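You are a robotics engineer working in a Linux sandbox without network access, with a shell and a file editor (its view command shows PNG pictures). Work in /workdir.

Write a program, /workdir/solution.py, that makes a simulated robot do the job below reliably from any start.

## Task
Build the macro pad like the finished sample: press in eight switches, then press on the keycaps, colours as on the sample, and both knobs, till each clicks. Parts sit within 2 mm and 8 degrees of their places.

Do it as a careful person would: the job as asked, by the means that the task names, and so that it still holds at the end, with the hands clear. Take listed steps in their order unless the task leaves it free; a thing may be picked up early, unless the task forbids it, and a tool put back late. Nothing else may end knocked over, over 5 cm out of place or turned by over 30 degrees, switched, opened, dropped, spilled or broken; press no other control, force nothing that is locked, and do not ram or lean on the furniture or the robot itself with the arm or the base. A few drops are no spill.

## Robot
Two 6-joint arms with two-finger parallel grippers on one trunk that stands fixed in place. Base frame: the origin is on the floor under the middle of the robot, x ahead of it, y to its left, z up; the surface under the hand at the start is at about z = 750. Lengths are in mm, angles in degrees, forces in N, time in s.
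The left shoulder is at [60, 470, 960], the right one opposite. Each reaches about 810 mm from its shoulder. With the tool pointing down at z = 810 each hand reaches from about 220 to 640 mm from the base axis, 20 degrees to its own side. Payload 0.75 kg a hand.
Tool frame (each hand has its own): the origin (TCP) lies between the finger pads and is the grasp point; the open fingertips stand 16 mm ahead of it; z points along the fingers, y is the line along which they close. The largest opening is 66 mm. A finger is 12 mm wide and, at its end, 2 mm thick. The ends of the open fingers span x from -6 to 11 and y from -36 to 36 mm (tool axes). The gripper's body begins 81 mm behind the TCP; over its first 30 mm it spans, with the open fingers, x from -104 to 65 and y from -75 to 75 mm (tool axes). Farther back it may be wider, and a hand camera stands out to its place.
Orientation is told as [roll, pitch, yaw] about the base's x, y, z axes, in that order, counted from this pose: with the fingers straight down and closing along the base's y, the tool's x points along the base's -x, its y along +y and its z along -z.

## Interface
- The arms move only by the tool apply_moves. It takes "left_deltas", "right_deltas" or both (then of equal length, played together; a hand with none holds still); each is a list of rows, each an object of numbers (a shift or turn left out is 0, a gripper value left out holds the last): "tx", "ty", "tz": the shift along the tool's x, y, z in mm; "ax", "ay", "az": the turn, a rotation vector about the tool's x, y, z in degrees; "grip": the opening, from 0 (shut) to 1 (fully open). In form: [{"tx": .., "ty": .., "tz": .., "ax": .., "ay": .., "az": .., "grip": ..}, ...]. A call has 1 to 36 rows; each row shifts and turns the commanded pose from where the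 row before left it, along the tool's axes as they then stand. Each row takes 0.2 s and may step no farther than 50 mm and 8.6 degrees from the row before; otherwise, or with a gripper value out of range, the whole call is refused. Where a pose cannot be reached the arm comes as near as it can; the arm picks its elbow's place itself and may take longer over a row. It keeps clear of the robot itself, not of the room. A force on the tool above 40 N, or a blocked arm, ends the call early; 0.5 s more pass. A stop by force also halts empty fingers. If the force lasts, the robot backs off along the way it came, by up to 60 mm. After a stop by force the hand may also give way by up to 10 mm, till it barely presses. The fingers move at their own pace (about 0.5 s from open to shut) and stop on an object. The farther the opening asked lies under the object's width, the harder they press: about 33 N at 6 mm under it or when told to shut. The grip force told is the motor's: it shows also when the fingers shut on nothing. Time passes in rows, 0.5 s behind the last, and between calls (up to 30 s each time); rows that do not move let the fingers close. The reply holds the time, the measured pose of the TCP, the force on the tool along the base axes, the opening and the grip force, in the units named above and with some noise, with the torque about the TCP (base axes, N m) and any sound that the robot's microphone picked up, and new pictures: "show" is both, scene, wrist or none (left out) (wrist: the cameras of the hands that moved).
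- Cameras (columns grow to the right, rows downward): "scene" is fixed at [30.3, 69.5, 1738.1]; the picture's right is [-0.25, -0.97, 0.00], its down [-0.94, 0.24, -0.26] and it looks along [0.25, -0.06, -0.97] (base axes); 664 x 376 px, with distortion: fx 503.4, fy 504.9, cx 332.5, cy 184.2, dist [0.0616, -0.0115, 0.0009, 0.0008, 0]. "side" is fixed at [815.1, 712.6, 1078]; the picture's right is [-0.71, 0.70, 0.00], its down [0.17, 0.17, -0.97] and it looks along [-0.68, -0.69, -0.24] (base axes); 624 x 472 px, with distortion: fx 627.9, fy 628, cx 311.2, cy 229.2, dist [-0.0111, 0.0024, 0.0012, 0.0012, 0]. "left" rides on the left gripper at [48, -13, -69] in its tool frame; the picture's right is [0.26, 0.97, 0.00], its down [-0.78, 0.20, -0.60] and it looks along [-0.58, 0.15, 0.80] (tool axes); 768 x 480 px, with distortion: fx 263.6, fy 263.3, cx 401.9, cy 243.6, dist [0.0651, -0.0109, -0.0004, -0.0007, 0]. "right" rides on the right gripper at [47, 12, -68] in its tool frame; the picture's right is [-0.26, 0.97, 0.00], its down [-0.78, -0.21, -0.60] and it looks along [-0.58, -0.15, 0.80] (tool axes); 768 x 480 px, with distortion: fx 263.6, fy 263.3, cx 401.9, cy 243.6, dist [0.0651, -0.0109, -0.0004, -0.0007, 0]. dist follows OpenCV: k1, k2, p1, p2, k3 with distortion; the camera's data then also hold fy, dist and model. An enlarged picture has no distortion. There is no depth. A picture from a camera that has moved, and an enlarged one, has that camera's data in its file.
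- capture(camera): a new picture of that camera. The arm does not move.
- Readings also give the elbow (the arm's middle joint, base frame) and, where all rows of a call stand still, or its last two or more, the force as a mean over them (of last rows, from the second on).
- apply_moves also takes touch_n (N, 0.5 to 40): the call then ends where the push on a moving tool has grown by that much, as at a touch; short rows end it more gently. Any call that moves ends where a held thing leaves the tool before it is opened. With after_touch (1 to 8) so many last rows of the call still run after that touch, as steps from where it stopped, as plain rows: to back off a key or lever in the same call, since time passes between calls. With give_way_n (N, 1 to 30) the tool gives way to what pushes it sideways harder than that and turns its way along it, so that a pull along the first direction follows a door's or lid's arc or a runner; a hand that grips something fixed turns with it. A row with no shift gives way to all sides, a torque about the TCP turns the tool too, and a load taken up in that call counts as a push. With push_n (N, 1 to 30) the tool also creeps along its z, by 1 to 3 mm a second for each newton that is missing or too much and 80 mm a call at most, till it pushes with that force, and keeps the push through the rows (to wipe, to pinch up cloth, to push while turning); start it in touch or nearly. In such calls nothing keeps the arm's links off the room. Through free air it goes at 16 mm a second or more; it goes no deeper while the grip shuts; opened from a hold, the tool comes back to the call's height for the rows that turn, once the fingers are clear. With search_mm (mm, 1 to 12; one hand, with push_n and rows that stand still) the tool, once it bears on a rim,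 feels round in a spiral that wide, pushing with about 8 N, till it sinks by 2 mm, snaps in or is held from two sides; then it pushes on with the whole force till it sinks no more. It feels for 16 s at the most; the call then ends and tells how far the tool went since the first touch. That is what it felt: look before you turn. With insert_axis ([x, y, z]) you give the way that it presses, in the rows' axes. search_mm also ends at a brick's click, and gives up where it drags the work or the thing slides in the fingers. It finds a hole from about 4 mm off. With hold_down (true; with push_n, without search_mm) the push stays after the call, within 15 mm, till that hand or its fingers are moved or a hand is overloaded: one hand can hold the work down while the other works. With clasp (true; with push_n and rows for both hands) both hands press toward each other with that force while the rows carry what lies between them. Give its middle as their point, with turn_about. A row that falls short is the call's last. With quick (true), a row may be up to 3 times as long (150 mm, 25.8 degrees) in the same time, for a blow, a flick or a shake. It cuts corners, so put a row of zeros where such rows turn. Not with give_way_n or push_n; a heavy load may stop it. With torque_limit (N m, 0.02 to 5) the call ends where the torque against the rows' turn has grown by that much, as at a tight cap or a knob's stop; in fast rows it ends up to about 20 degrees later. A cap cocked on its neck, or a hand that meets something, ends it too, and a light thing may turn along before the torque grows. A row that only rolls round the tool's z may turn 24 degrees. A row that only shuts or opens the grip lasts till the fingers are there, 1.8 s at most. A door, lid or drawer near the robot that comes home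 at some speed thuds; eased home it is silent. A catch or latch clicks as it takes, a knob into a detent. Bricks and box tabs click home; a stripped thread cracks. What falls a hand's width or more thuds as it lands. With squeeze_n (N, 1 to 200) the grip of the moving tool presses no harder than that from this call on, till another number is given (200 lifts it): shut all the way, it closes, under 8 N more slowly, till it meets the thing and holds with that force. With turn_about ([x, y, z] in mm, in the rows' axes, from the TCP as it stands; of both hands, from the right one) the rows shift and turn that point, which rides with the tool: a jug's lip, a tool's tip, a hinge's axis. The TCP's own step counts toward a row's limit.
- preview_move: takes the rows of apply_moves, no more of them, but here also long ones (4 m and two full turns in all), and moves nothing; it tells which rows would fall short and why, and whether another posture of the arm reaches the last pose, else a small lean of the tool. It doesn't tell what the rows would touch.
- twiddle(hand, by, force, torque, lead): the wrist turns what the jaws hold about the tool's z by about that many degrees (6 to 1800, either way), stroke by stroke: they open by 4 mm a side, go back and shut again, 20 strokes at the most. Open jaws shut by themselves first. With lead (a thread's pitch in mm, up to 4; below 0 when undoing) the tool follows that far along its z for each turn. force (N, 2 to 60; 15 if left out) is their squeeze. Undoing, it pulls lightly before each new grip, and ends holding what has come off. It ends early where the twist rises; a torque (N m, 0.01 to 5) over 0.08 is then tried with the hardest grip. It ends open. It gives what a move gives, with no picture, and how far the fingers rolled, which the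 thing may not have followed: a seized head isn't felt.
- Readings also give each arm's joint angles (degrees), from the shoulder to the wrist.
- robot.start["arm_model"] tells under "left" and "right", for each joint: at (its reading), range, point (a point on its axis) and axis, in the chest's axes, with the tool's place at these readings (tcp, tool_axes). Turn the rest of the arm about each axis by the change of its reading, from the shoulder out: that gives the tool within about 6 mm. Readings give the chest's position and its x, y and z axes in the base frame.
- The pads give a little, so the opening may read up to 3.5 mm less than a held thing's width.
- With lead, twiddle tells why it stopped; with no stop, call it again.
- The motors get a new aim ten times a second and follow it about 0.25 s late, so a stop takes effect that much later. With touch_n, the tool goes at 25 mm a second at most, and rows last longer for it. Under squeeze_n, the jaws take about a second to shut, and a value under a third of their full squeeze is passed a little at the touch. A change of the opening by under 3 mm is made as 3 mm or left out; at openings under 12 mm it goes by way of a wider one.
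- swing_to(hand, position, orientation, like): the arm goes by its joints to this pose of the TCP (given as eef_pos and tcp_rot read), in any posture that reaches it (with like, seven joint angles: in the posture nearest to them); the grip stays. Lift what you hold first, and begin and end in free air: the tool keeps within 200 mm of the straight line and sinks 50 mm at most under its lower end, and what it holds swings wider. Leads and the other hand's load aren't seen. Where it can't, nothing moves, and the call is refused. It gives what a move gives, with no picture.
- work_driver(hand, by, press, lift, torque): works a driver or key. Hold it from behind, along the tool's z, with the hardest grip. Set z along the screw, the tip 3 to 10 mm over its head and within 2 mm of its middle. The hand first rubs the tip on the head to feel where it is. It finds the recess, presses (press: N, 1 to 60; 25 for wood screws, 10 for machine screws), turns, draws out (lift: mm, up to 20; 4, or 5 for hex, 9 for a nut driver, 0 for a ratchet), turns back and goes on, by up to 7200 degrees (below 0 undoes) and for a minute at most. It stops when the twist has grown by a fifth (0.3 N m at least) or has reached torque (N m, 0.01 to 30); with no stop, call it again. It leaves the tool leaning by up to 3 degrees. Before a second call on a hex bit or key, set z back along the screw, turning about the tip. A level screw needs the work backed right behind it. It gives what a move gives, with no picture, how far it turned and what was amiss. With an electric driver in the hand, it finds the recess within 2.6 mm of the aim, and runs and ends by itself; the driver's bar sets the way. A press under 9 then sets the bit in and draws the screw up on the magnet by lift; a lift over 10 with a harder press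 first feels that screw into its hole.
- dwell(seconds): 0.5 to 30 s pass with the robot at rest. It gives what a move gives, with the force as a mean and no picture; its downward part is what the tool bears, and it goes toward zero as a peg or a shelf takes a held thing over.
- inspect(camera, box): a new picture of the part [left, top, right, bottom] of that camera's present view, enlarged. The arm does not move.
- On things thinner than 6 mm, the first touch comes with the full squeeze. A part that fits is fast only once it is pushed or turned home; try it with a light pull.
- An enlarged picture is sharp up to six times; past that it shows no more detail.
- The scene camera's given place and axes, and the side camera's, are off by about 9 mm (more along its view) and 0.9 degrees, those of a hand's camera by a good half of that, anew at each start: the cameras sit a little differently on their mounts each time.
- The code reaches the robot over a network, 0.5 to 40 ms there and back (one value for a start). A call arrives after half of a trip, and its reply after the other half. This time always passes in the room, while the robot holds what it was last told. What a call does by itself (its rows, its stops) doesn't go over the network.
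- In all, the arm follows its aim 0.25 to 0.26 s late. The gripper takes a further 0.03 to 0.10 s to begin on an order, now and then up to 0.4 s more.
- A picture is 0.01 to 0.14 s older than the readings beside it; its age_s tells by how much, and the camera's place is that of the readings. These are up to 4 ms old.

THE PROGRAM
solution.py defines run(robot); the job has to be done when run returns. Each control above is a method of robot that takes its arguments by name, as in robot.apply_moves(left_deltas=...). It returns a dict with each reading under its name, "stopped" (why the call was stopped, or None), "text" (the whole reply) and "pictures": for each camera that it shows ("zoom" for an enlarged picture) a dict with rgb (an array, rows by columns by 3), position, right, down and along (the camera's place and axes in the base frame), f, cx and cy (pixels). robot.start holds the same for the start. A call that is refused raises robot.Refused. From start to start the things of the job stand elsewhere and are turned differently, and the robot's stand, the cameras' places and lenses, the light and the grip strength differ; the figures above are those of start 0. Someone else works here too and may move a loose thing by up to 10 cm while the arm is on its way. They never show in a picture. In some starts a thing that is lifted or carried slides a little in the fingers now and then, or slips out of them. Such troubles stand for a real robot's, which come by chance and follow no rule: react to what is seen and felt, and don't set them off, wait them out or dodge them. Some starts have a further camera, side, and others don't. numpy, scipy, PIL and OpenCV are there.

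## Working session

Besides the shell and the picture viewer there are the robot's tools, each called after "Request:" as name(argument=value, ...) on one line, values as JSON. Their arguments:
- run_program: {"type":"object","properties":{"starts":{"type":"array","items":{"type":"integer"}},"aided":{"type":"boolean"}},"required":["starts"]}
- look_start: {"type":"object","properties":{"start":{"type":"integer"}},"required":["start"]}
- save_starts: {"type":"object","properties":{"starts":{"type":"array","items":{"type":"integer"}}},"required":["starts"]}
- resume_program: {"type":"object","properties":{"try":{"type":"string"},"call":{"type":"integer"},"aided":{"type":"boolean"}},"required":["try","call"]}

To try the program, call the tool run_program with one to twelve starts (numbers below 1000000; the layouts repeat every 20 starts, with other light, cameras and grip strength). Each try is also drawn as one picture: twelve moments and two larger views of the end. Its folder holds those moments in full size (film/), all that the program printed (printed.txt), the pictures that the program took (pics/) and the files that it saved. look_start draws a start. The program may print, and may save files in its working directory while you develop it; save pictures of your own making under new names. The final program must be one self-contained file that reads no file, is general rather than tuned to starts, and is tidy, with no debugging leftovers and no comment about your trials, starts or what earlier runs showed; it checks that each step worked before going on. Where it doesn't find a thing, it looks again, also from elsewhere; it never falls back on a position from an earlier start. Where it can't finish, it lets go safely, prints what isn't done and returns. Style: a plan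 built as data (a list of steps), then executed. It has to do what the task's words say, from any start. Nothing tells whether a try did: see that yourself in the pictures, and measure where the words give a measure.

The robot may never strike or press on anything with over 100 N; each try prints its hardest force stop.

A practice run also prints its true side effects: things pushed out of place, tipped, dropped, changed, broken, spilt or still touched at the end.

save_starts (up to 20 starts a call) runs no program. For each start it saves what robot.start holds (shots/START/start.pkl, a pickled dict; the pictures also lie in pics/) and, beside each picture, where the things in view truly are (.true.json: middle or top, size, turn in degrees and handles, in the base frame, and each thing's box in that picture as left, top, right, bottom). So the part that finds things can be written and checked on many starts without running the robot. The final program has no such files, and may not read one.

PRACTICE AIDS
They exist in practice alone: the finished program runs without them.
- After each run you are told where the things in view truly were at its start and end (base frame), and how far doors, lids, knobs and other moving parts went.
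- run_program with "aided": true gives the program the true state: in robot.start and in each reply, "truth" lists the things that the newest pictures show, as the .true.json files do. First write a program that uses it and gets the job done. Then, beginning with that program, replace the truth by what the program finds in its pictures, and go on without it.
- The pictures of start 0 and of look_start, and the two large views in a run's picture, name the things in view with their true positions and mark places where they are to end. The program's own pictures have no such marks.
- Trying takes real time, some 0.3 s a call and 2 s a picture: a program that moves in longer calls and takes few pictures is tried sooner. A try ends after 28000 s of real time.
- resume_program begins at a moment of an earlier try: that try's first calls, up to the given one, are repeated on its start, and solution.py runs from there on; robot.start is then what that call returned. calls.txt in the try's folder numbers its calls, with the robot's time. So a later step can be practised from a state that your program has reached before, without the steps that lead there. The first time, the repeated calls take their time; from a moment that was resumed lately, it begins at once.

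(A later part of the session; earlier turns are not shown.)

```bash
cd /workdir; cat src/35_find.py src/40_chain.py; cat dev/dbg.py dev/trace.py dev/lg.sh
```

```text
# ---------------------------------------------------------------- finding things in pictures

SURE = {SWITCH: 0.5, CAP: 0.63, KNOB: 0.63}  # the score from which on a fit tells what the thing is
SURE_FALLEN = {SWITCH: 0.58, CAP: 0.66, KNOB: 0.66}
RESTING_TILTS = {SWITCH: (80, 104, 139, 180), CAP: (101, 180), KNOB: (90, 180)}


class Map:
    """A view redrawn as if from straight above, true to scale at one level. Rows run along x, columns along y."""

    def __init__(self, view, centre, half, scale):
        x, y = (np.arange(-h, h, 1 / scale) for h in half)
        self.points = np.stack(np.meshgrid(x, y, [0.0], indexing="ij"), -1)[:, :, 0] + centre
        self.scale = scale
        view = view.reduced(centre, 1.4 * scale)
        pixels = view.project(self.points)
        self.valid = view.inside(pixels, 1)
        self.rgb = view.read(pixels, view.rgb).astype(np.float32)

    def offsets(self, half):
        """The x and y (mm) of the cells of a square filter."""
        steps = np.arange(-int(half * self.scale), int(half * self.scale) + 1) / self.scale
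        return np.stack(np.meshgrid(steps, steps, indexing="ij"), -1)

    def mean(self, image, mask):
        """The image's mean under a mask, for each place of the mask."""
        return cv2.filter2D(image, -1, (mask / mask.sum()).astype(np.float32), borderType=cv2.BORDER_REPLICATE)

    def peaks(self, merit, floor, spacing):
        """The cells where the merit is highest within spacing mm, best first."""
        size = 2 * int(spacing * self.scale) + 1
        tops = (merit == cv2.dilate(merit, np.ones((size, size)))) & (merit > floor) & self.valid
        return sorted(map(tuple, np.argwhere(tops)), key=lambda cell: -merit[cell])


def pad_guesses(view, centre):
    """Rough poses of whatever has a pad's blue rim."""
    top = Map(view, np.r_[centre[:2], DESK + PLATE_HEIGHT], (260, 340), 0.5)
    blueness = np.clip(np.log((top.rgb[..., 2] + 8) / (top.rgb[..., 0] + 8)), -0.4, 0.3) * top.valid
    yaws = np.arange(0, 180, 6)
    merits = []
    for yaw in yaws:
        beyond = (abs(top.offsets(100) @ rot([0, 0, yaw])[:2, :2]) - CASE_HALF).max(-1)
        merits.append(top.mean(blueness, abs(beyond + 4) < 4) - top.mean(blueness, abs(beyond - 10) < 6))
    merits = np.array(merits)
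    return [flat_pose(top.points[cell], yaws[merits[:, cell[0], cell[1]].argmax()])
            for cell in top.peaks(merits.max(0), 0.2, 40)[:4]]


def fit_pad(view, shape, guesses, blockers=(), reach=12.0):
    """Coarse to fine, so that the camera's pose may be some degrees off."""
    centre = guesses[0][:3, 3]
    coarse = view.reduced(centre, 1.0)
    fit = max((locate(coarse, shape, guess, information([15, 15, 8], [4, 4, 8]), blockers, reach) for guess in guesses),
              key=lambda f: f.score)
    return unslipped(view, shape, fit, blockers)


def unslipped(view, shape, fit, blockers):
    """Refine a pad's fit, trying also one key's pitch to either side, where many of its edges match as well."""
    coarse = view.reduced(fit.pose[:3, 3], 2.0)
    starts = [fit.pose @ pose([shift, 0, 0]) for shift in (0, -PITCH, PITCH)]
    fit = max((refine(coarse, shape, T, T, information(10, 5), blockers) for T in starts), key=lambda f: f.score)
    return refine(view, shape, fit.pose, fit.pose, information(10, 5), blockers)


def tones(rgb):
    """Redness, blueness and brightness, on scales on which shading and wood grain are small."""
    r, g, b = np.moveaxis(np.log(np.asarray(rgb, np.float32) + 12), -1, 0)
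    return np.stack([r - g, 0.7 * (b - g), 0.35 * np.maximum(r, g)], -1)


def spots(view, centre, half, level=DESK + 9):
    """Places where something of a part's size, and not dark, stands out from all around it; the clearest first."""
    top = Map(view, np.r_[centre[:2], level], half, 1.0)
    image = tones(top.rgb)
    sharp, smooth = cv2.GaussianBlur(image, (0, 0), 0.9), cv2.GaussianBlur(image, (0, 0), 2.4)
    contrasts = []
    for direction in np.radians(np.arange(0, 360, 36)):
        step = np.float32([[1, 0, 19 * np.cos(direction)], [0, 1, 19 * np.sin(direction)]])
        difference = sharp - cv2.warpAffine(smooth, step, smooth.shape[1::-1], borderMode=cv2.BORDER_REPLICATE)
        contrasts.append(np.linalg.norm(difference, axis=-1))
    light = np.clip(1 + (sharp[..., 2] - np.median(sharp[top.valid, 2]) + 0.1) / 0.15, 0, 1)
    merit = top.mean(np.sort(contrasts, axis=0)[1:4].mean(0) * light, np.linalg.norm(top.offsets(7), axis=-1) < 7)
    merit = cv2.GaussianBlur(merit, (0, 0), 2.0)
    return [(top.points[cell], merit[cell]) for cell in top.peaks(merit, 0.09, 9)]


def upright(shape, point):
    """Poses of a part that stands with its middle at a point, at every turn that looks different."""
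    return [flat_pose(point - shape.centre, yaw) for yaw in ([0] if shape is KNOB else [0, 30, 60])]


def tumbled(shape, view, point, floor):
    """Poses of a part that is seen at a point and lies on its side or upside down."""
    poses = []
    for tilt in RESTING_TILTS[shape]:
        period = 360 if tilt < 180 else 1 if shape is KNOB else 90
        for yaw in range(0, period, 15 if shape is KNOB else 30):
            R = rot([0, 0, yaw]) @ rot([tilt, 0, 0])
            height = ((shape.centre - shape.corners) @ R[2]).max()
            poses.append(pose(view.on_level(view.project(point), floor + height) - R @ shape.centre, R))
    return poses


def tilted(shape, T, degrees, ways):
    """The pose tilted about the part's middle in so many directions."""
    turns = [rot([0, 0, yaw]) @ [degrees, 0, 0] for yaw in np.arange(ways) * 360 / ways]
    return [moved(T @ pose(shape.centre), np.r_[0, 0, 0, turn]) @ pose(-shape.centre) for turn in turns]


def fit_part(view, shape, guesses, blockers=(), reach=6.0, depths=(0,), slack=(2.0, 6.0)):
    """The best fit from several guesses, each tried at several depths. The slack is in height and in tilt."""
    centre = apply(guesses[0], shape.centre)
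    coarse = view.reduced(centre, 3.0)
    held = information([10, 10, 0.5 * slack[0]], [0.5 * slack[1], 0.5 * slack[1], 15])
    loose = information([10, 10, 2 * slack[0]], [slack[1], slack[1], 15])
    fits = [locate(coarse, shape, shifted(guess, depth * unit(centre - view.eye)), held, blockers, reach, 2)
            for guess in guesses for depth in depths]
    starts = [fit.pose for fit in sorted(fits, key=lambda f: -f.score)[:3]]
    finer = view.reduced(centre, 6.0)
    fits = [refine(finer, shape, T, T, loose, blockers) for T in starts]
    best = max(fits, key=lambda f: f.score).pose
    top = apply(best, shape.height * UP)
    for depth in (-3, -1.5, 1.5, 3):  # edges that lie close together are easily mixed up at a wrong depth
        T = shifted(best, depth * unit(top - view.eye))
        fits.append(refine(finer, shape, T, T, held, blockers, (3, 2)))
    starts = [fit.pose for fit in sorted(fits, key=lambda f: -f.score)[:3]]
    return max((refine(view, shape, T, T, loose, blockers) for T in starts), key=lambda f: f.score)


def face(view, T, height, half=5.0):
    """The colours on a square in the middle of a part's top, 0.25 mm apart."""
    steps = np.arange(-half, half + 0.1, 0.25)
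    points = np.stack(np.meshgrid(steps, steps, [height]), -1)[:, :, 0]
    return view.read(view.project(apply(T, points)), view.rgb)


def hue(view, T):
    """The colour of a cap, whatever its brightness: near zero for white, else of length one."""
    tone = tones(np.median(face(view, T, CAP.height if stands(T) else CAP.centre[2]), axis=(0, 1)))[:2]
    return tone / max(norm(tone), 0.45)


def hue_if_seen(view, T, blockers):
    """A cap's hue; not a number if its top is hidden."""
    corners = apply(T, ring(5.0, 0, CAP.height, steps=1))
    hidden = view.covered(corners, blockers, 2).any() or not view.inside(view.project(corners)).all()
    return np.full(2, np.nan) if hidden else hue(view, T)


def lettering(view, T):
    """How strongly thin strokes show on a cap's top."""
    grey = cv2.GaussianBlur(np.log(face(view, T, CAP.height, 5.5).mean(-1, dtype=np.float32) + 20), (0, 0), 1.0)
    closed, opened = (cv2.morphologyEx(grey, way, np.ones((7, 7))) for way in (cv2.MORPH_CLOSE, cv2.MORPH_OPEN))
    return np.percentile(closed - opened, 96) if stands(T) else 0.0


def margin(shape, fit):
    """By how much a fit is better than those that other things get."""
    return fit.score - (SURE if stands(fit.pose) else SURE_FALLEN)[shape] - max(0.0, 0.75 - fit.visible)


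def identify(view, point, floor, blockers, astray=(), reach=7.0):
    """The shape and the fit that best explain what is seen at a point. The shapes that are astray may have fallen."""
    def guesses(shape, lift):
        return upright(shape, view.on_level(view.project(point), floor + lift + shape.centre[2]))

    fits = {shape: fit_part(view, shape, guesses(shape, 2), blockers, reach, (-3, 3) if shape is KNOB else (0,))
            for shape in SURE}
    if max(margin(*item) for item in fits.items()) < 0.06:
        for shape in [shape for shape in fits if fits[shape].score > 0.25]:
            leaning = [T for guess in guesses(shape, 4) for T in tilted(shape, guess, 22, 6)]
            other = fit_part(view, shape, leaning, blockers, reach, slack=(2, 12))
            fits[shape] = max(fits[shape], other, key=lambda fit: fit.score)
    found = list(fits.items())
    if max(margin(*item) for item in found) < 0.12:
        found += [(shape, fit_part(view, shape, tumbled(shape, view, point, floor), blockers, reach + 1, slack=(2, 8)))
                  for shape in astray]
    return max(found, key=lambda item: margin(*item))


def roughness(top, radius):
    """For each cell of a map, how much the most striking feature within the radius stands out."""
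    image = cv2.GaussianBlur(tones(top.rgb), (0, 0), 1.5 * top.scale)
    detail = np.linalg.norm(image - cv2.GaussianBlur(image, (0, 0), 6 * top.scale), axis=-1)
    dark = image[..., 2] < np.median(image[top.valid, 2]) - 0.25
    detail[dark | ~top.valid] = 1
    return cv2.dilate(detail, (np.linalg.norm(top.offsets(radius), axis=-1) <= radius).astype(np.uint8))
# ---------------------------------------------------------------- kinematics and calibration

JOINTS = [0, 1, 3, 4, 5, 6]  # the third of the seven angles that are read is no joint
# How far the readings may be off: joint zeros, the camera's mount (shift, turn), the arm's foot (shift, turn).
DOUBT = np.array([1.0, 0.5, 0.5, 3.0, 2.0, 3.0, 4.0, 4.0, 8.0, 0.4, 0.4, 0.4, 2.0, 2.0, 3.0, 0.3, 0.3, 0.3])
NEAREST, FARTHEST = 190.0, 590.0  # the useful distances of the wrist from the shoulder
MARGINS = np.array([8.0, 2.5, 8.0, 8.0, 8.0, 8.0])  # to keep from the ends of the joints' ranges
SIGHTING_NOISE = np.diag([0.25] * 3 + [0.12] * 3) ** 2


def square_up(axes):
    u, _, vt = np.linalg.svd(np.array(axes, float).T)
    return u @ vt


def pose_from(position, orientation):
    return pose(position, Rotation.from_euler("xyz", orientation, degrees=True).as_matrix() @ TOOL_DOWN)


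def tool_as_read(reply, side):
    return pose_from(reply[side + "_eef_pos"], reply[side + "_tcp_rot"])


def camera_as_read(picture):
    return pose(picture["position"], square_up([picture["right"], picture["down"], picture["along"]]))


def twists(axes, points, at):
    """Shift (mm) and turn (degrees) at a point for one degree about each of the given lines, as columns."""
    return np.c_[np.radians(np.cross(axes, at - points)), axes].T


def free_motions(T, at):
    """The same for the six motions of a frame."""
    return np.c_[np.r_[T[:3, :3], np.zeros((3, 3))], twists(T[:3, :3].T, T[:3, 3], at)]


def turn_covariance(R, spread):
    both = np.kron(np.eye(2), R)
    return both @ spread @ both.T


@dataclass(eq=False)
class Mark:
    """A thing that lies flat at a known height, which the calibration rests on."""
    pose: np.ndarray


@dataclass
class Sighting:
    q: np.ndarray
    pose: np.ndarray  # of the thing, in the camera's frame
    centre: np.ndarray  # the point that the spread is about, in the thing's frame
    spread: np.ndarray  # in the camera's axes
    mark: Mark  # None for the hand's own fingers


class Chain:
    """An arm's kinematics, together with the errors of its readings as learnt from the hand's camera."""

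    def __init__(self, start, side):
        model = start["arm_model"][side]
        chest = pose(start["chest position"], square_up(start["chest axes"]))
        self.at = np.array(model["at"])[JOINTS]
        self.range = np.array(model["range"])[JOINTS]
        self.points = apply(chest, np.array(model["point"])[JOINTS])
        self.axes = unit(np.array(model["axis"])[JOINTS]) @ chest[:3, :3].T
        self.tool_at = chest @ pose(model["tcp"], square_up(model["tool_axes"]))
        self.shoulder = self.points[1]
        self.mount = inv(tool_as_read(start, side)) @ camera_as_read(start["pictures"][side])
        self.forget()

    def forget(self):
        self.errors = np.zeros(len(DOUBT))
        self.spread = np.diag(DOUBT ** 2)
        self.frame = pose()  # a level shift and turn that makes this arm's places agree with the other arm's
        self.sightings, self.misfit = [], 0.0

    def forward(self, q):
        """The tool's pose as it would be read, and the joints' axes and points."""
        R, shift = np.eye(3), np.zeros(3)
        axes, points = np.empty((6, 3)), np.empty((6, 3))
        for i in range(6):
            axes[i], points[i] = R @ self.axes[i], R @ self.points[i] + shift
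            R = R @ rot(self.axes[i] * (q[i] - self.at[i]))
            shift = points[i] - R @ self.points[i]
        return pose(shift, R) @ self.tool_at, axes, points

    def jacobian(self, q):
        T, axes, points = self.forward(q)
        return twists(axes, points, T[:3, 3])

    def backward(self, T, q):
        """The joint angles near q at which the tool would read T; None if there are none."""
        q = np.array(q, float)
        for _ in range(40):
            now, axes, points = self.forward(q)
            J = twists(axes, points, now[:3, 3])
            step = np.linalg.solve(J.T @ J + 1e-4 * np.eye(6), J.T @ gap(now, T))
            size = abs(step).max()
            q += step * min(1.0, 25 / (size + 1e-9))
            if size < 2e-3:
                return q if norm(gap(now, T)) < 0.1 else None
        return None

    @property
    def foot(self):
        return self.frame @ moved(pose(self.shoulder), self.errors[12:]) @ pose(-self.shoulder)

    @property
    def true_mount(self):
        return self.mount @ moved(pose(), self.errors[6:12])

    def tool(self, q):
        """Where the tool truly is at the angles q."""
        return self.foot @ self.forward(q + self.errors[:6])[0]

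    def camera(self, q):
        return self.tool(q) @ self.true_mount

    def angles_for(self, T, q):
        """The angles near q that truly bring the tool to T; None if it is out of reach."""
        q = self.backward(inv(self.foot) @ T, q + self.errors[:6])
        return None if q is None else q - self.errors[:6]

    def leeway(self, q):
        """How many times its margin is left to the joint that is nearest to an end of its range."""
        return (np.minimum(q - self.range[:, 0], self.range[:, 1] - q) / MARGINS).min()

    def sensitivity(self, q, at):
        """How a point that is fixed to the camera moves with each of the errors."""
        T, axes, points = self.forward(q + self.errors[:6])
        foot = self.foot
        return np.c_[twists(axes @ foot[:3, :3].T, apply(foot, points), at),
                     free_motions(foot @ T @ self.true_mount, at), free_motions(self.frame @ pose(self.shoulder), at)]

    def stretch(self, T):
        """How far the wrist is from the shoulder if the tool is at T."""
        return norm(apply(inv(self.foot) @ T @ inv(self.tool_at), self.points[4]) - self.shoulder)

    def heading(self, point):
        """The direction from the shoulder to a point, seen from above."""
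        return float(np.degrees(np.arctan2(point[1] - self.shoulder[1], point[0] - self.shoulder[0])))

    def posture(self, T):
        """The elbow-up angles that truly bring the tool to T, well within the joints' ranges; else None."""
        if not NEAREST < self.stretch(T) < FARTHEST:
            return None
        q = self.at.copy()
        swing = wrap(self.heading(T[:3, 3]) - self.heading(self.tool_at[:3, 3]))
        q[0] += swing * self.axes[0, 2]
        q[5] += wrap(yaw_of(T) - yaw_of(self.tool_at) - swing) * self.axes[5, 2]
        q = self.angles_for(T, q)
        if q is None:
            return None
        q[5] = wrap(q[5])
        return q if self.leeway(q) > 1 and q[4] > 20 else None

    def reframe(self, change):
        """Tell all places in a frame that is shifted and turned a little."""
        self.frame = change @ self.frame
        for mark in {s.mark for s in self.sightings if s.mark}:
            mark.pose = change @ mark.pose

    def learn(self, q, view, shape, fit, mark):
        """Take in one more sighting of a mark or of the fingers, and adjust the errors and the marks to all."""
        back = inv(view.camera)
        spread = 3 * turn_covariance(back[:3, :3], fit.spread) + SIGHTING_NOISE
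        self.sightings.append(Sighting(q, back @ fit.pose, shape.centre, spread, mark))
        if len(self.sightings) > 45:
            del self.sightings[12]
        for _ in range(3 if len(self.sightings) < 12 else 1):
            self.misfit = self.adjust()

    def adjust(self):
        """One step of least squares; returns by how many standard deviations the worst sighting was off."""
        marks = list(dict.fromkeys(s.mark for s in self.sightings if s.mark))
        count = len(DOUBT)
        H = np.diag(np.r_[1 / DOUBT ** 2, np.full(3 * len(marks), 1e-6)])
        pull, worst = -H[:, :count] @ self.errors, 0.0
        for s in self.sightings:
            tool = self.tool(s.q)
            camera = tool @ self.true_mount
            seen = camera @ s.pose @ pose(s.centre)
            J = np.zeros((6, len(H)))
            J[:, :count] = self.sensitivity(s.q, seen[:3, 3])
            if s.mark:
                J[[0, 1, 5], count + 3 * marks.index(s.mark) + np.arange(3)] = -1
            else:
                J[:, :6] = J[:, 12:] = 0
            miss = gap(seen, (s.mark.pose if s.mark else tool) @ pose(s.centre))
            weight = np.linalg.inv(turn_covariance(camera[:3, :3], s.spread))
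            worst = max(worst, miss @ weight @ miss)
            if len(self.sightings) > 4 and s.mark:
                weight /= 1 + miss @ weight @ miss / 20
            H += J.T @ weight @ J
            pull += J.T @ weight @ miss
        step = np.linalg.solve(H, pull)
        self.errors += step[:count]
        self.spread = np.linalg.inv(H)[:count, :count]
        for mark, (x, y, yaw) in zip(marks, step[count:].reshape(-1, 3)):
            mark.pose = moved(mark.pose, np.array([x, y, 0, 0, 0, yaw]))
        return np.sqrt(worst)




# ---- dev layer
import sys,pickle,time
sys.stdout=open('log.txt','w',buffering=1)
np.set_printoptions(suppress=True,linewidth=220,precision=2)
_N=[0]
def snap(view,items,txt='',blockers=(),keep=True,more=''):
    im=view.rgb[...,::-1].copy()
    for k,(shape,T) in enumerate(items):
        rows=shape.samples(T,view.eye); P=apply(T,rows[:,:3]); P=P[~view.covered(P,[b for b in blockers if b[1] is not T])]
        for u in view.project(P):
            if abs(u).max()<5000: cv2.circle(im,(int(u[0]*16),int(u[1]*16)),15,[(0,255,0),(255,0,255),(255,255,0)][k%3],-1,cv2.LINE_AA,4)
    _N[0]+=1; txt=f'{_N[0]} '+txt
    cv2.putText(im,txt,(3,18),0,.6,(0,0,0),3);cv2.putText(im,txt,(3,18),0,.6,(255,255,0))
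    cv2.imwrite(f's{_N[0]:03d}.jpg',im)
    if keep: pickle.dump(dict(pic=dict(rgb=view.rgb,f=view.f,cx=view.centre[0],cy=view.centre[1]),camera=view.camera,items=[(s.name,T) for s,T in items],blockers=[(s.name,T) for s,T in blockers],txt=txt),open(f's{_N[0]:03d}.pkl','wb'))
    print('  snap',txt,more)
def extra(reply):
    return ' | '.join(l for l in reply['text'].split('\n') if not l.startswith(('left','right','chest','t:')))

# ---- dev tracing
import functools,traceback
_J=[None]; _T=[0.0]; _F={}
CAP_T=1500
class Capped(Exception): pass
def now(): return _T[0]
def fmt(T): return f'{T[:3,3].round(1)} yaw {yaw_of(T):.0f} tilt {angle(T[:3,2],UP):.0f}'
def wrap_(cls,name,before=None,after=None):
    old=cls.__dict__[name]; static=isinstance(old,staticmethod); fn=old.__func__ if static else old
    @functools.wraps(fn)
    def new(*a,**k):
        if before: before(*a,**k)
        r=fn(*a,**k)
        if after: after(r,*a,**k)
        return r
    setattr(cls,name,staticmethod(new) if static else new)
wrap_(Job,'__init__',after=lambda r,s,robot:_J.__setitem__(0,s))
_calls=[0]
def _call(reply,s,control,**k):
    _calls[0]+=1
    if 't' in reply: _T[0]=reply['t']
    if s.side+'_ft_force' in reply: _F[s.side]=np.array(reply[s.side+'_ft_force'])
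    e=[l for l in reply['text'].split('\n') if l.startswith('heard')]
    if e or reply['stopped']: print('   !!',now(),e,reply['stopped'],s.tool[:3,3].round())
    if now()>CAP_T: raise Capped()
wrap_(Arm,'call',after=_call)
wrap_(Arm,'resync',before=lambda s:print('   resync',s.side,now(),sys._getframe(3).f_code.co_name))
def _cal(r,s,arm): print('calibrated',arm.side,'t',now(),'n',len(arm.chain.sightings),'misfit',round(arm.chain.misfit,1),arm.chain.errors[:12])
wrap_(Bench,'calibrate_arm',after=_cal)
wrap_(Bench,'calibrate',after=lambda r,s:print('pads',{k.name:fmt(v) for k,v in s.pads.items()},'frame',gap(pose(),s.arms[0].chain.frame)))
wrap_(Bench,'read_colours',after=lambda r,s,pad:print('colours',r.round(2).tolist()))
def _srch(r,s,seats):
    if len(seats)>1:
        print('search done t',now(),'lacking',[str(x) for x in s.lacking(seats)])
        for p in s.loose: print('   ',p.shape.name,fmt(p.pose),'m %.2f'%p.margin,p.colour if p.shape is CAP else '')
wrap_(Bench,'search',after=_srch)
wrap_(Bench,'scan',before=lambda s,c,d,t,th:print('scan',np.round(c),d,t,th,'t',now(),'loose',len(s.loose)))
_ident=identify
def identify(view,point,floor,blockers,astray=(),*a,**k):
    sh,f=_ident(view,point,floor,blockers,astray,*a,**k)
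    if astray or _J[0].bench.filled: snap(view,[(sh,f.pose)],f'id {sh.name} {f.score:.2f} v{f.visible:.2f} {f.pose[:3,3].round()} t{angle(f.pose[:3,2],UP):.0f}',blockers,more=f'at {np.round(point)} fl {floor}')
    return sh,f
_spots=spots
def spots(view,centre,half,*a):
    r=_spots(view,centre,half,*a)
    if a: snap(view,[(KNOB,flat_pose(p-KNOB.centre)) for p,m in r[:14]],'spots',more=str(np.round(centre)))
    return r
def _see(r,s,arm,shape,guesses,blockers=(),*a,**k):
    v,f=r; who=sys._getframe(2).f_code.co_name
    snap(v,[(shape,f.pose)],f'{who} {shape.name} {f.score:.2f} v{f.visible:.2f}',arm.fingers+list(blockers),keep=margin(shape,f)<0 or not stands(f.pose),more=f'{fmt(f.pose)} moved {gap(guesses[0],f.pose).round(1)} t {now()}')
wrap_(Bench,'see',after=_see)
_learn=Chain.learn
def learn(s,q,view,shape,fit,mark):
    b=_J[0].bench
    _learn(s,q,view,shape,fit,mark)
    if b.colours is not None and len(b.colours): snap(view,[(shape,fit.pose)],f'{shape.name} {fit.score:.2f} v{fit.visible:.2f}',b.mounted(),keep=fit.score<.45,more=f'{fmt(fit.pose)} moved {gap(b.pads[CASE],fit.pose).round(2)} sd {np.sqrt(np.diag(fit.spread)).round(2)}')
    else: snap(view,[(shape,fit.pose)],f'cal {shape.name} {fit.score:.2f} v{fit.visible:.2f}',keep=False,more=f'{fmt(fit.pose)} misfit {s.misfit:.1f}')
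Chain.learn=learn
wrap_(Bench,'find_pad_again',before=lambda s,arm,shape,*a:(snap(arm.look(),[(shape,s.pads[shape])],'LOST PAD')),after=lambda r,s,arm,shape,*a:print('FOUND PAD',fmt(s.pads[shape])))
wrap_(Job,'pick',before=lambda s,p,r:print(f'PICK {p.shape.name} {fmt(p.pose)} by {r.arm.side} lean {r.lean} yaw {yaw_of(r.start):.0f} strain {r.strain:.1f} t {now()} call {_calls[0]}'),after=lambda _,s,p,r:print('   held',s.load.arm.opening,(s.load.pose[:3,3]-inv(hold(p.shape,r.lean))[:3,3]).round(1),'t',now()))
wrap_(Job,'set_down',before=lambda s,T:print('PUT',T[:3,3].round(),'lean %.0f'%angle(T[:3,2],-UP),'part',fmt(T@s.load.pose),'t',now()))
_tr=[0]
def _rec(s):
    if sys._getframe(3).f_code.co_name=='<listcomp>' and not s.load: return
    _tr[0]+=1; print('RECOVER t',now(),'call',_calls[0],[(a.tool[:3,3].round(),a.opening) for a in s.bench.arms])
    if _tr[0]>12: raise Capped()
wrap_(Job,'recover',before=_rec)
_seat=[None]
wrap_(Job,'insert',before=lambda s,seat:(_seat.__setitem__(0,seat),print('INSERT',seat,'t',now())))
wrap_(Job,'press',before=lambda s,seat:(_seat.__setitem__(0,seat),print('PRESS',seat,'t',now())))
def _low(r,s,point,level,force=0,steps=2):
    who=sys._getframe(2).f_code.co_name; p=apply(s.tool,point)
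    if who!='set_down': p=apply(inv(_seat[0].pose(_J[0].bench.pads[CASE])),p)
    print(f'     F{force} at {p[0]:.2f} {p[1]:.2f} {p[2]:.2f} f {_F[s.side]} op {s.opening}')
wrap_(Arm,'lower',after=_low)
_t=[0]
def _lu(r,s,point,spot,height,slacks):
    p=apply(s.tool,point); print(f'     lined miss {(p+(p[2]-spot[2])*s.drop(point)-spot)[:2].round(2)} h {p[2]-spot[2]:.1f} tries {(now()-_t[0])/1.7:.1f} stretch {s.chain.stretch(s.tool):.0f} tilt {angle(s.tool[:3,2],-UP):.0f} lag {(s.lag-USUAL_LAG)[:,:3].round(1).tolist()}')
wrap_(Arm,'line_up',before=lambda s,*a:_t.__setitem__(0,now()),after=_lu)
wrap_(Bench,'free_spots',after=lambda r,s,*a:print('spots',[(round(float(w),1),p[:2].round().tolist()) for w,p in r]))
_run=run
def run(robot):
    try: _run(robot)
    except Capped: print('CAPPED')
    except Exception: print(traceback.format_exc()); raise
    print('END t',now(),'calls',_calls[0],'clicks',_J[0].bench.clicks)
#!/bin/bash
# summary of a run's logs
for d in runs/$1*; do echo "=== $d"; grep -v "snap \|^     \|^scan\|^    [a-z]\|resync\|^   held\|^INSERT\|^PRESS\|^PICK\|^PUT\|^spots\|heard: snap'\] None\|^colours" $d/log.txt | cut -c1-${2:-170} | tail -${3:-30}; done
```

```bash
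cd /workdir; dev/lg.sh 031 150 40 | grep -v "^calibrated\|^search done"
```

```text
=== runs/031_start41
pads {'case': '[513.8  44.1 768. ] yaw -92 tilt 0', 'sample': '[ 512.  -143.6  768. ] yaw -90 tilt 0'} frame [ 3.86  0.75  0.    0.    0.   -0.45]
press home switch 4: the part doesn't sit in switch 4
RECOVER t 295.1 call 259 [(array([489.,  37., 817.]), 20.5), (array([ 270., -469., 1006.]), 66.0)]
press home switch 4: the part doesn't go into switch 4
RECOVER t 425.8 call 364 [(array([482.,  41., 795.]), 14.3), (array([ 270., -469., 1006.]), 66.0)]
press home switch 7: something is in the left hand's way
RECOVER t 607.3 call 512 [(array([539.,  58., 794.]), 14.3), (array([ 270., -469., 1006.]), 66.0)]
press home switch 7: switch 7 can't be reached with the part held like this
RECOVER t 635.9 call 537 [(array([534.,  57., 815.]), 14.2), (array([ 270., -469., 1006.]), 66.0)]
press home switch 7: the part doesn't sit in switch 7
RECOVER t 674.1 call 569 [(array([533.,  58., 816.]), 20.5), (array([ 270., -469., 1006.]), 66.0)]
press home switch 7: switch 7 can't be reached with the part held like this
RECOVER t 721.1 call 601 [(array([534.,  62., 809.]), 14.3), (array([ 270., -469., 1006.]), 66.0)]
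press home switch 7: something is in the left hand's way
RECOVER t 761.5 call 630 [(array([538.,  57., 795.]), 14.4), (array([ 270., -469., 1006.]), 66.0)]
press home switch 7: the part doesn't go into switch 7
RECOVER t 860.6 call 714 [(array([535.,  61., 799.]), 14.2), (array([ 270., -469., 1006.]), 66.0)]
press home switch 8: the part doesn't sit in switch 8
RECOVER t 990.1 call 809 [(array([529.,  43., 813.]), 20.5), (array([ 268., -469., 1005.]), 66.0)]
press home switch 8: switch 8 can't be reached with the part held like this
RECOVER t 1046.5 call 850 [(array([533.,  43., 817.]), 14.6), (array([ 268., -469., 1005.]), 66.0)]
press home switch 8: the part doesn't sit in switch 8
RECOVER t 1085.2 call 882 [(array([529.,  42., 819.]), 20.3), (array([ 268., -469., 1005.]), 66.0)]
press home switch 8: the part doesn't go into switch 8
RECOVER t 1225.1 call 990 [(array([522.,  50., 794.]), 14.3), (array([ 268., -469., 1005.]), 66.0)]
press home switch 8: switch 8 can't be reached with the part held like this
RECOVER t 1251.6 call 1013 [(array([520.,  50., 813.]), 14.3), (array([ 268., -469., 1005.]), 66.0)]
CAPPED
END t 1251.6 calls 1013 clicks 7
=== runs/031_start43
pads {'case': '[497.6  92.3 768. ] yaw -90 tilt 0', 'sample': '[501.9 -89.1 768. ] yaw -89 tilt 0'} frame [1.62 1.66 0.   0.   0.   0.35]
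press home switch 2: the switch isn't where it was seen
RECOVER t 146.6 call 145 [(array([393.,  57., 802.]), 30.0), (array([ 269., -470., 1006.]), 65.9)]
The macro pad is built.
END t 866.4 calls 697 clicks 18
=== runs/031_start45
calibrate the hands: the case and the sample weren't both found
RECOVER t 39.0 call 41 [(array([ 268.,  469., 1004.]), 66.0), (array([482., -54., 979.]), 66.0)]
pads {'case': '[447.6 226.  768. ] yaw -90 tilt 0', 'sample': '[454.5  50.9 768. ] yaw -90 tilt 0'} frame [ 0.83 -0.94  0.    0.    0.   -0.13]
The macro pad is built.
END t 926.1 calls 783 clicks 18
=== runs/031_start46
pads {'case': '[387.8 170.4 768. ] yaw -171 tilt 0', 'sample': '[451.   11.3 768. ] yaw -89 tilt 0'} frame [-5.   -1.53  0.    0.    0.   -0.54]
press home switch 8: the switch isn't where it was seen
RECOVER t 416.4 call 380 [(array([ 269.,  468., 1005.]), 65.9), (array([ 552., -376.,  801.]), 30.0)]
press home switch 8: the switch isn't seen between the fingers
RECOVER t 558.3 call 499 [(array([ 270.,  470., 1003.]), 65.9), (array([ 531., -383.,  764.]), 30.0)]
press home switch 8: the switch isn't seen between the fingers
RECOVER t 570.1 call 508 [(array([ 270.,  470., 1003.]), 65.9), (array([ 530., -388.,  767.]), 30.0)]
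press home cap 6: the fingers didn't close on the cap's sides
RECOVER t 1048.6 call 872 [(array([352.,  80., 769.]), 31.6), (array([ 271., -469., 1003.]), 65.9)]
press home cap 6: the cap isn't where it was seen
RECOVER t 1059.2 call 877 [(array([351.,  83., 796.]), 32.0), (array([ 271., -469., 1003.]), 65.9)]
   !! 1177.7 ['heard: pop'] None [401. 149. 784.]
press home cap 6: the cap isn't where it was seen
RECOVER t 1188.4 call 978 [(array([337.,  44., 801.]), 31.6), (array([ 268., -472., 1002.]), 65.9)]
   !! 1272.0 [] stopped in row 7 (left hand): the held thing left the tool; the commanded pose is now the measured one [376. 122. 785.]
press home cap 6: the left hand was stopped in row 7 (left hand): the held thing left the tool; the commanded pose is now the measured one
RECOVER t 1272.0 call 1055 [(array([429., 153., 828.]), 0.0), (array([ 269., -472., 1003.]), 65.9)]
press home cap 6: the cap isn't where it was seen
RECOVER t 1279.4 call 1060 [(array([431., 144., 821.]), 32.0), (array([ 269., -472., 1003.]), 65.9)]
press home cap 6: the cap isn't where it was seen
RECOVER t 1288.9 call 1064 [(array([364., 187., 824.]), 32.0), (array([ 269., -472., 1003.]), 65.9)]
press home cap 6: the cap isn't where it was seen
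RECOVER t 1296.9 call 1068 [(array([422., 190., 822.]), 32.0), (array([ 269., -472., 1003.]), 65.9)]
press home cap 6: the fingers didn't close on the cap's sides
RECOVER t 1323.2 call 1088 [(array([405., 183., 799.]), 31.2), (array([ 269., -472., 1003.]), 65.9)]
press home cap 6: the cap isn't where it was seen
RECOVER t 1336.0 call 1094 [(array([401., 186., 822.]), 32.0), (array([ 269., -472., 1003.]), 65.9)]
press home cap 6: the cap isn't where it was seen
Not done: press home cap 6; press home cap 7; press home cap 8; press home knob 1; press home knob 2; compare the pad with the sample
END t 1349.5 calls 1100 clicks 13
=== runs/031_start48
pads {'case': '[396.8  92.2 768. ] yaw -87 tilt 0', 'sample': '[405.9 -87.4 768. ] yaw -89 tilt 0'} frame [-10.87  -0.37   0.     0.     0.    -0.35]
press home switch 8: the part doesn't sit in switch 8
RECOVER t 437.4 call 381 [(array([426.,  86., 818.]), 20.7), (array([ 270., -470., 1004.]), 66.0)]
The macro pad is built.
END t 1013.7 calls 792 clicks 18
=== runs/031_start49
pads {'case': '[436.5  67.4 768. ] yaw 88 tilt 0', 'sample': '[ 456.9 -104.5  768. ] yaw -91 tilt 0'} frame [11.96 -0.32  0.    0.    0.   -0.53]
The macro pad is built.
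END t 787.2 calls 639 clicks 18
=== runs/031_start50
pads {'case': '[378.8  11.7 768. ] yaw 10 tilt 0', 'sample': '[ 403.  -144.3  768. ] yaw -90 tilt 0'} frame [-3.21  1.32  0.    0.    0.    0.3 ]
press home switch 8: the part doesn't go into switch 8
RECOVER t 472.6 call 415 [(array([387.,  39., 798.]), 14.4), (array([ 270., -470., 1007.]), 65.9)]
The macro pad is built.
END t 838.2 calls 701 clicks 18
=== runs/031_start52
calibrate the hands: the case and the sample weren't both found
RECOVER t 48.0 call 51 [(array([ 268.,  469., 1004.]), 66.0), (array([480., -53., 983.]), 66.0)]
calibrate the hands: the case and the sample weren't both found
RECOVER t 100.0 call 101 [(array([ 269.,  471., 1004.]), 65.8), (array([477., -51., 984.]), 66.0)]
calibrate the hands: the case and the sample weren't both found
Not done: calibrate the hands; read the sample's colours; find the parts; press home switch 1; press home switch 2; press home switch 3; press home sw
END t 156.7 calls 154 clicks 0
=== runs/031_start53
pads {'case': '[462.5  50.6 768. ] yaw -86 tilt 0', 'sample': '[452.5 -96.3 768. ] yaw -90 tilt 0'} frame [-7.12  3.72  0.    0.    0.    0.71]
The macro pad is built.
END t 1050.8 calls 852 clicks 18
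=== runs/031_start54
pads {'case': '[428.3  92.8 768. ] yaw -90 tilt 0', 'sample': '[414.9 -94.2 768. ] yaw -90 tilt 0'} frame [-3.03 -1.15  0.    0.    0.   -0.65]
press home switch 5: the switch isn't seen between the fingers
RECOVER t 291.2 call 258 [(array([326., 211., 784.]), 30.0), (array([ 269., -471., 1005.]), 65.8)]
press home switch 7: the switch isn't where it was seen
RECOVER t 386.2 call 337 [(array([327., 209., 801.]), 30.0), (array([ 269., -471., 1005.]), 65.8)]
press home switch 8: the part doesn't go into switch 8
RECOVER t 527.4 call 457 [(array([454.,  78., 801.]), 14.4), (array([ 269., -471., 1005.]), 65.8)]
press home switch 8: the part doesn't go into switch 8
RECOVER t 632.1 call 543 [(array([457.,  78., 796.]), 14.6), (array([ 269., -471., 1005.]), 65.8)]
press home switch 8: the part doesn't sit in switch 8
RECOVER t 665.9 call 572 [(array([459.,  79., 808.]), 20.4), (array([ 269., -471., 1005.]), 65.8)]
   !! 696.3 [] stopped in row 7 (left hand): the held thing left the tool; the commanded pose is now the measured one [463.  81. 790.]
press home switch 8: the left hand was stopped in row 7 (left hand): the held thing left the tool; the commanded pose is now the measured one
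RECOVER t 696.3 call 596 [(array([517., 222., 818.]), 0.0), (array([ 269., -471., 1005.]), 65.8)]
   !! 715.2 [] stopped in row 1 (left hand): the force on the tool passed its limit at 45 N (the readings are from after the stop); the commanded pose
press home switch 8: the left hand was stopped in row 1 (left hand): the force on the tool passed its limit at 45 N (the readings are from after the s
RECOVER t 715.2 call 616 [(array([442., 201., 790.]), 14.7), (array([ 269., -471., 1005.]), 65.8)]
   !! 731.1 [] stopped in row 4 (left hand): the force on the tool passed its limit at 45 N (the readings are from after the stop); the commanded pose
press home switch 8: the left hand was stopped in row 4 (left hand): the force on the tool passed its limit at 45 N (the readings are from after the s
RECOVER t 731.1 call 632 [(array([441., 202., 790.]), 27.9), (array([ 269., -471., 1005.]), 65.8)]
   !! 745.4 [] stopped in row 4 (left hand): the force on the tool passed its limit at 44 N (the readings are from after the stop); the commanded pose
press home switch 8: the left hand was stopped in row 4 (left hand): the force on the tool passed its limit at 44 N (the readings are from after the s
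RECOVER t 745.4 call 645 [(array([439., 202., 790.]), 28.6), (array([ 269., -471., 1005.]), 65.8)]
   !! 794.1 ['heard: pop'] None [443. 166. 786.]
FOUND PAD [464.5 167.9 768. ] yaw -79 tilt 0
press home switch 8: something is in the left hand's way
RECOVER t 831.8 call 718 [(array([500., 147., 799.]), 13.4), (array([ 269., -470., 1005.]), 65.8)]
   !! 878.4 [] stopped in row 4 (left hand): the held thing left the tool; the commanded pose is now the measured one [490. 158. 817.]
press home switch 8: the left hand was stopped in row 4 (left hand): the held thing left the tool; the commanded pose is now the measured one
RECOVER t 878.4 call 750 [(array([486., 160., 885.]), 0.0), (array([ 269., -470., 1005.]), 65.8)]
   !! 905.6 [] stopped in row 4 (left hand): the held thing left the tool; the commanded pose is now the measured one [494. 158. 818.]
press home switch 8: the left hand was stopped in row 4 (left hand): the held thing left the tool; the commanded pose is now the measured one
Not done: press home switch 8; press home cap 1; press home cap 2; press home cap 3; press home cap 4; press home cap 5; press home cap 6; press home 
END t 909.8 calls 772 clicks 8
```

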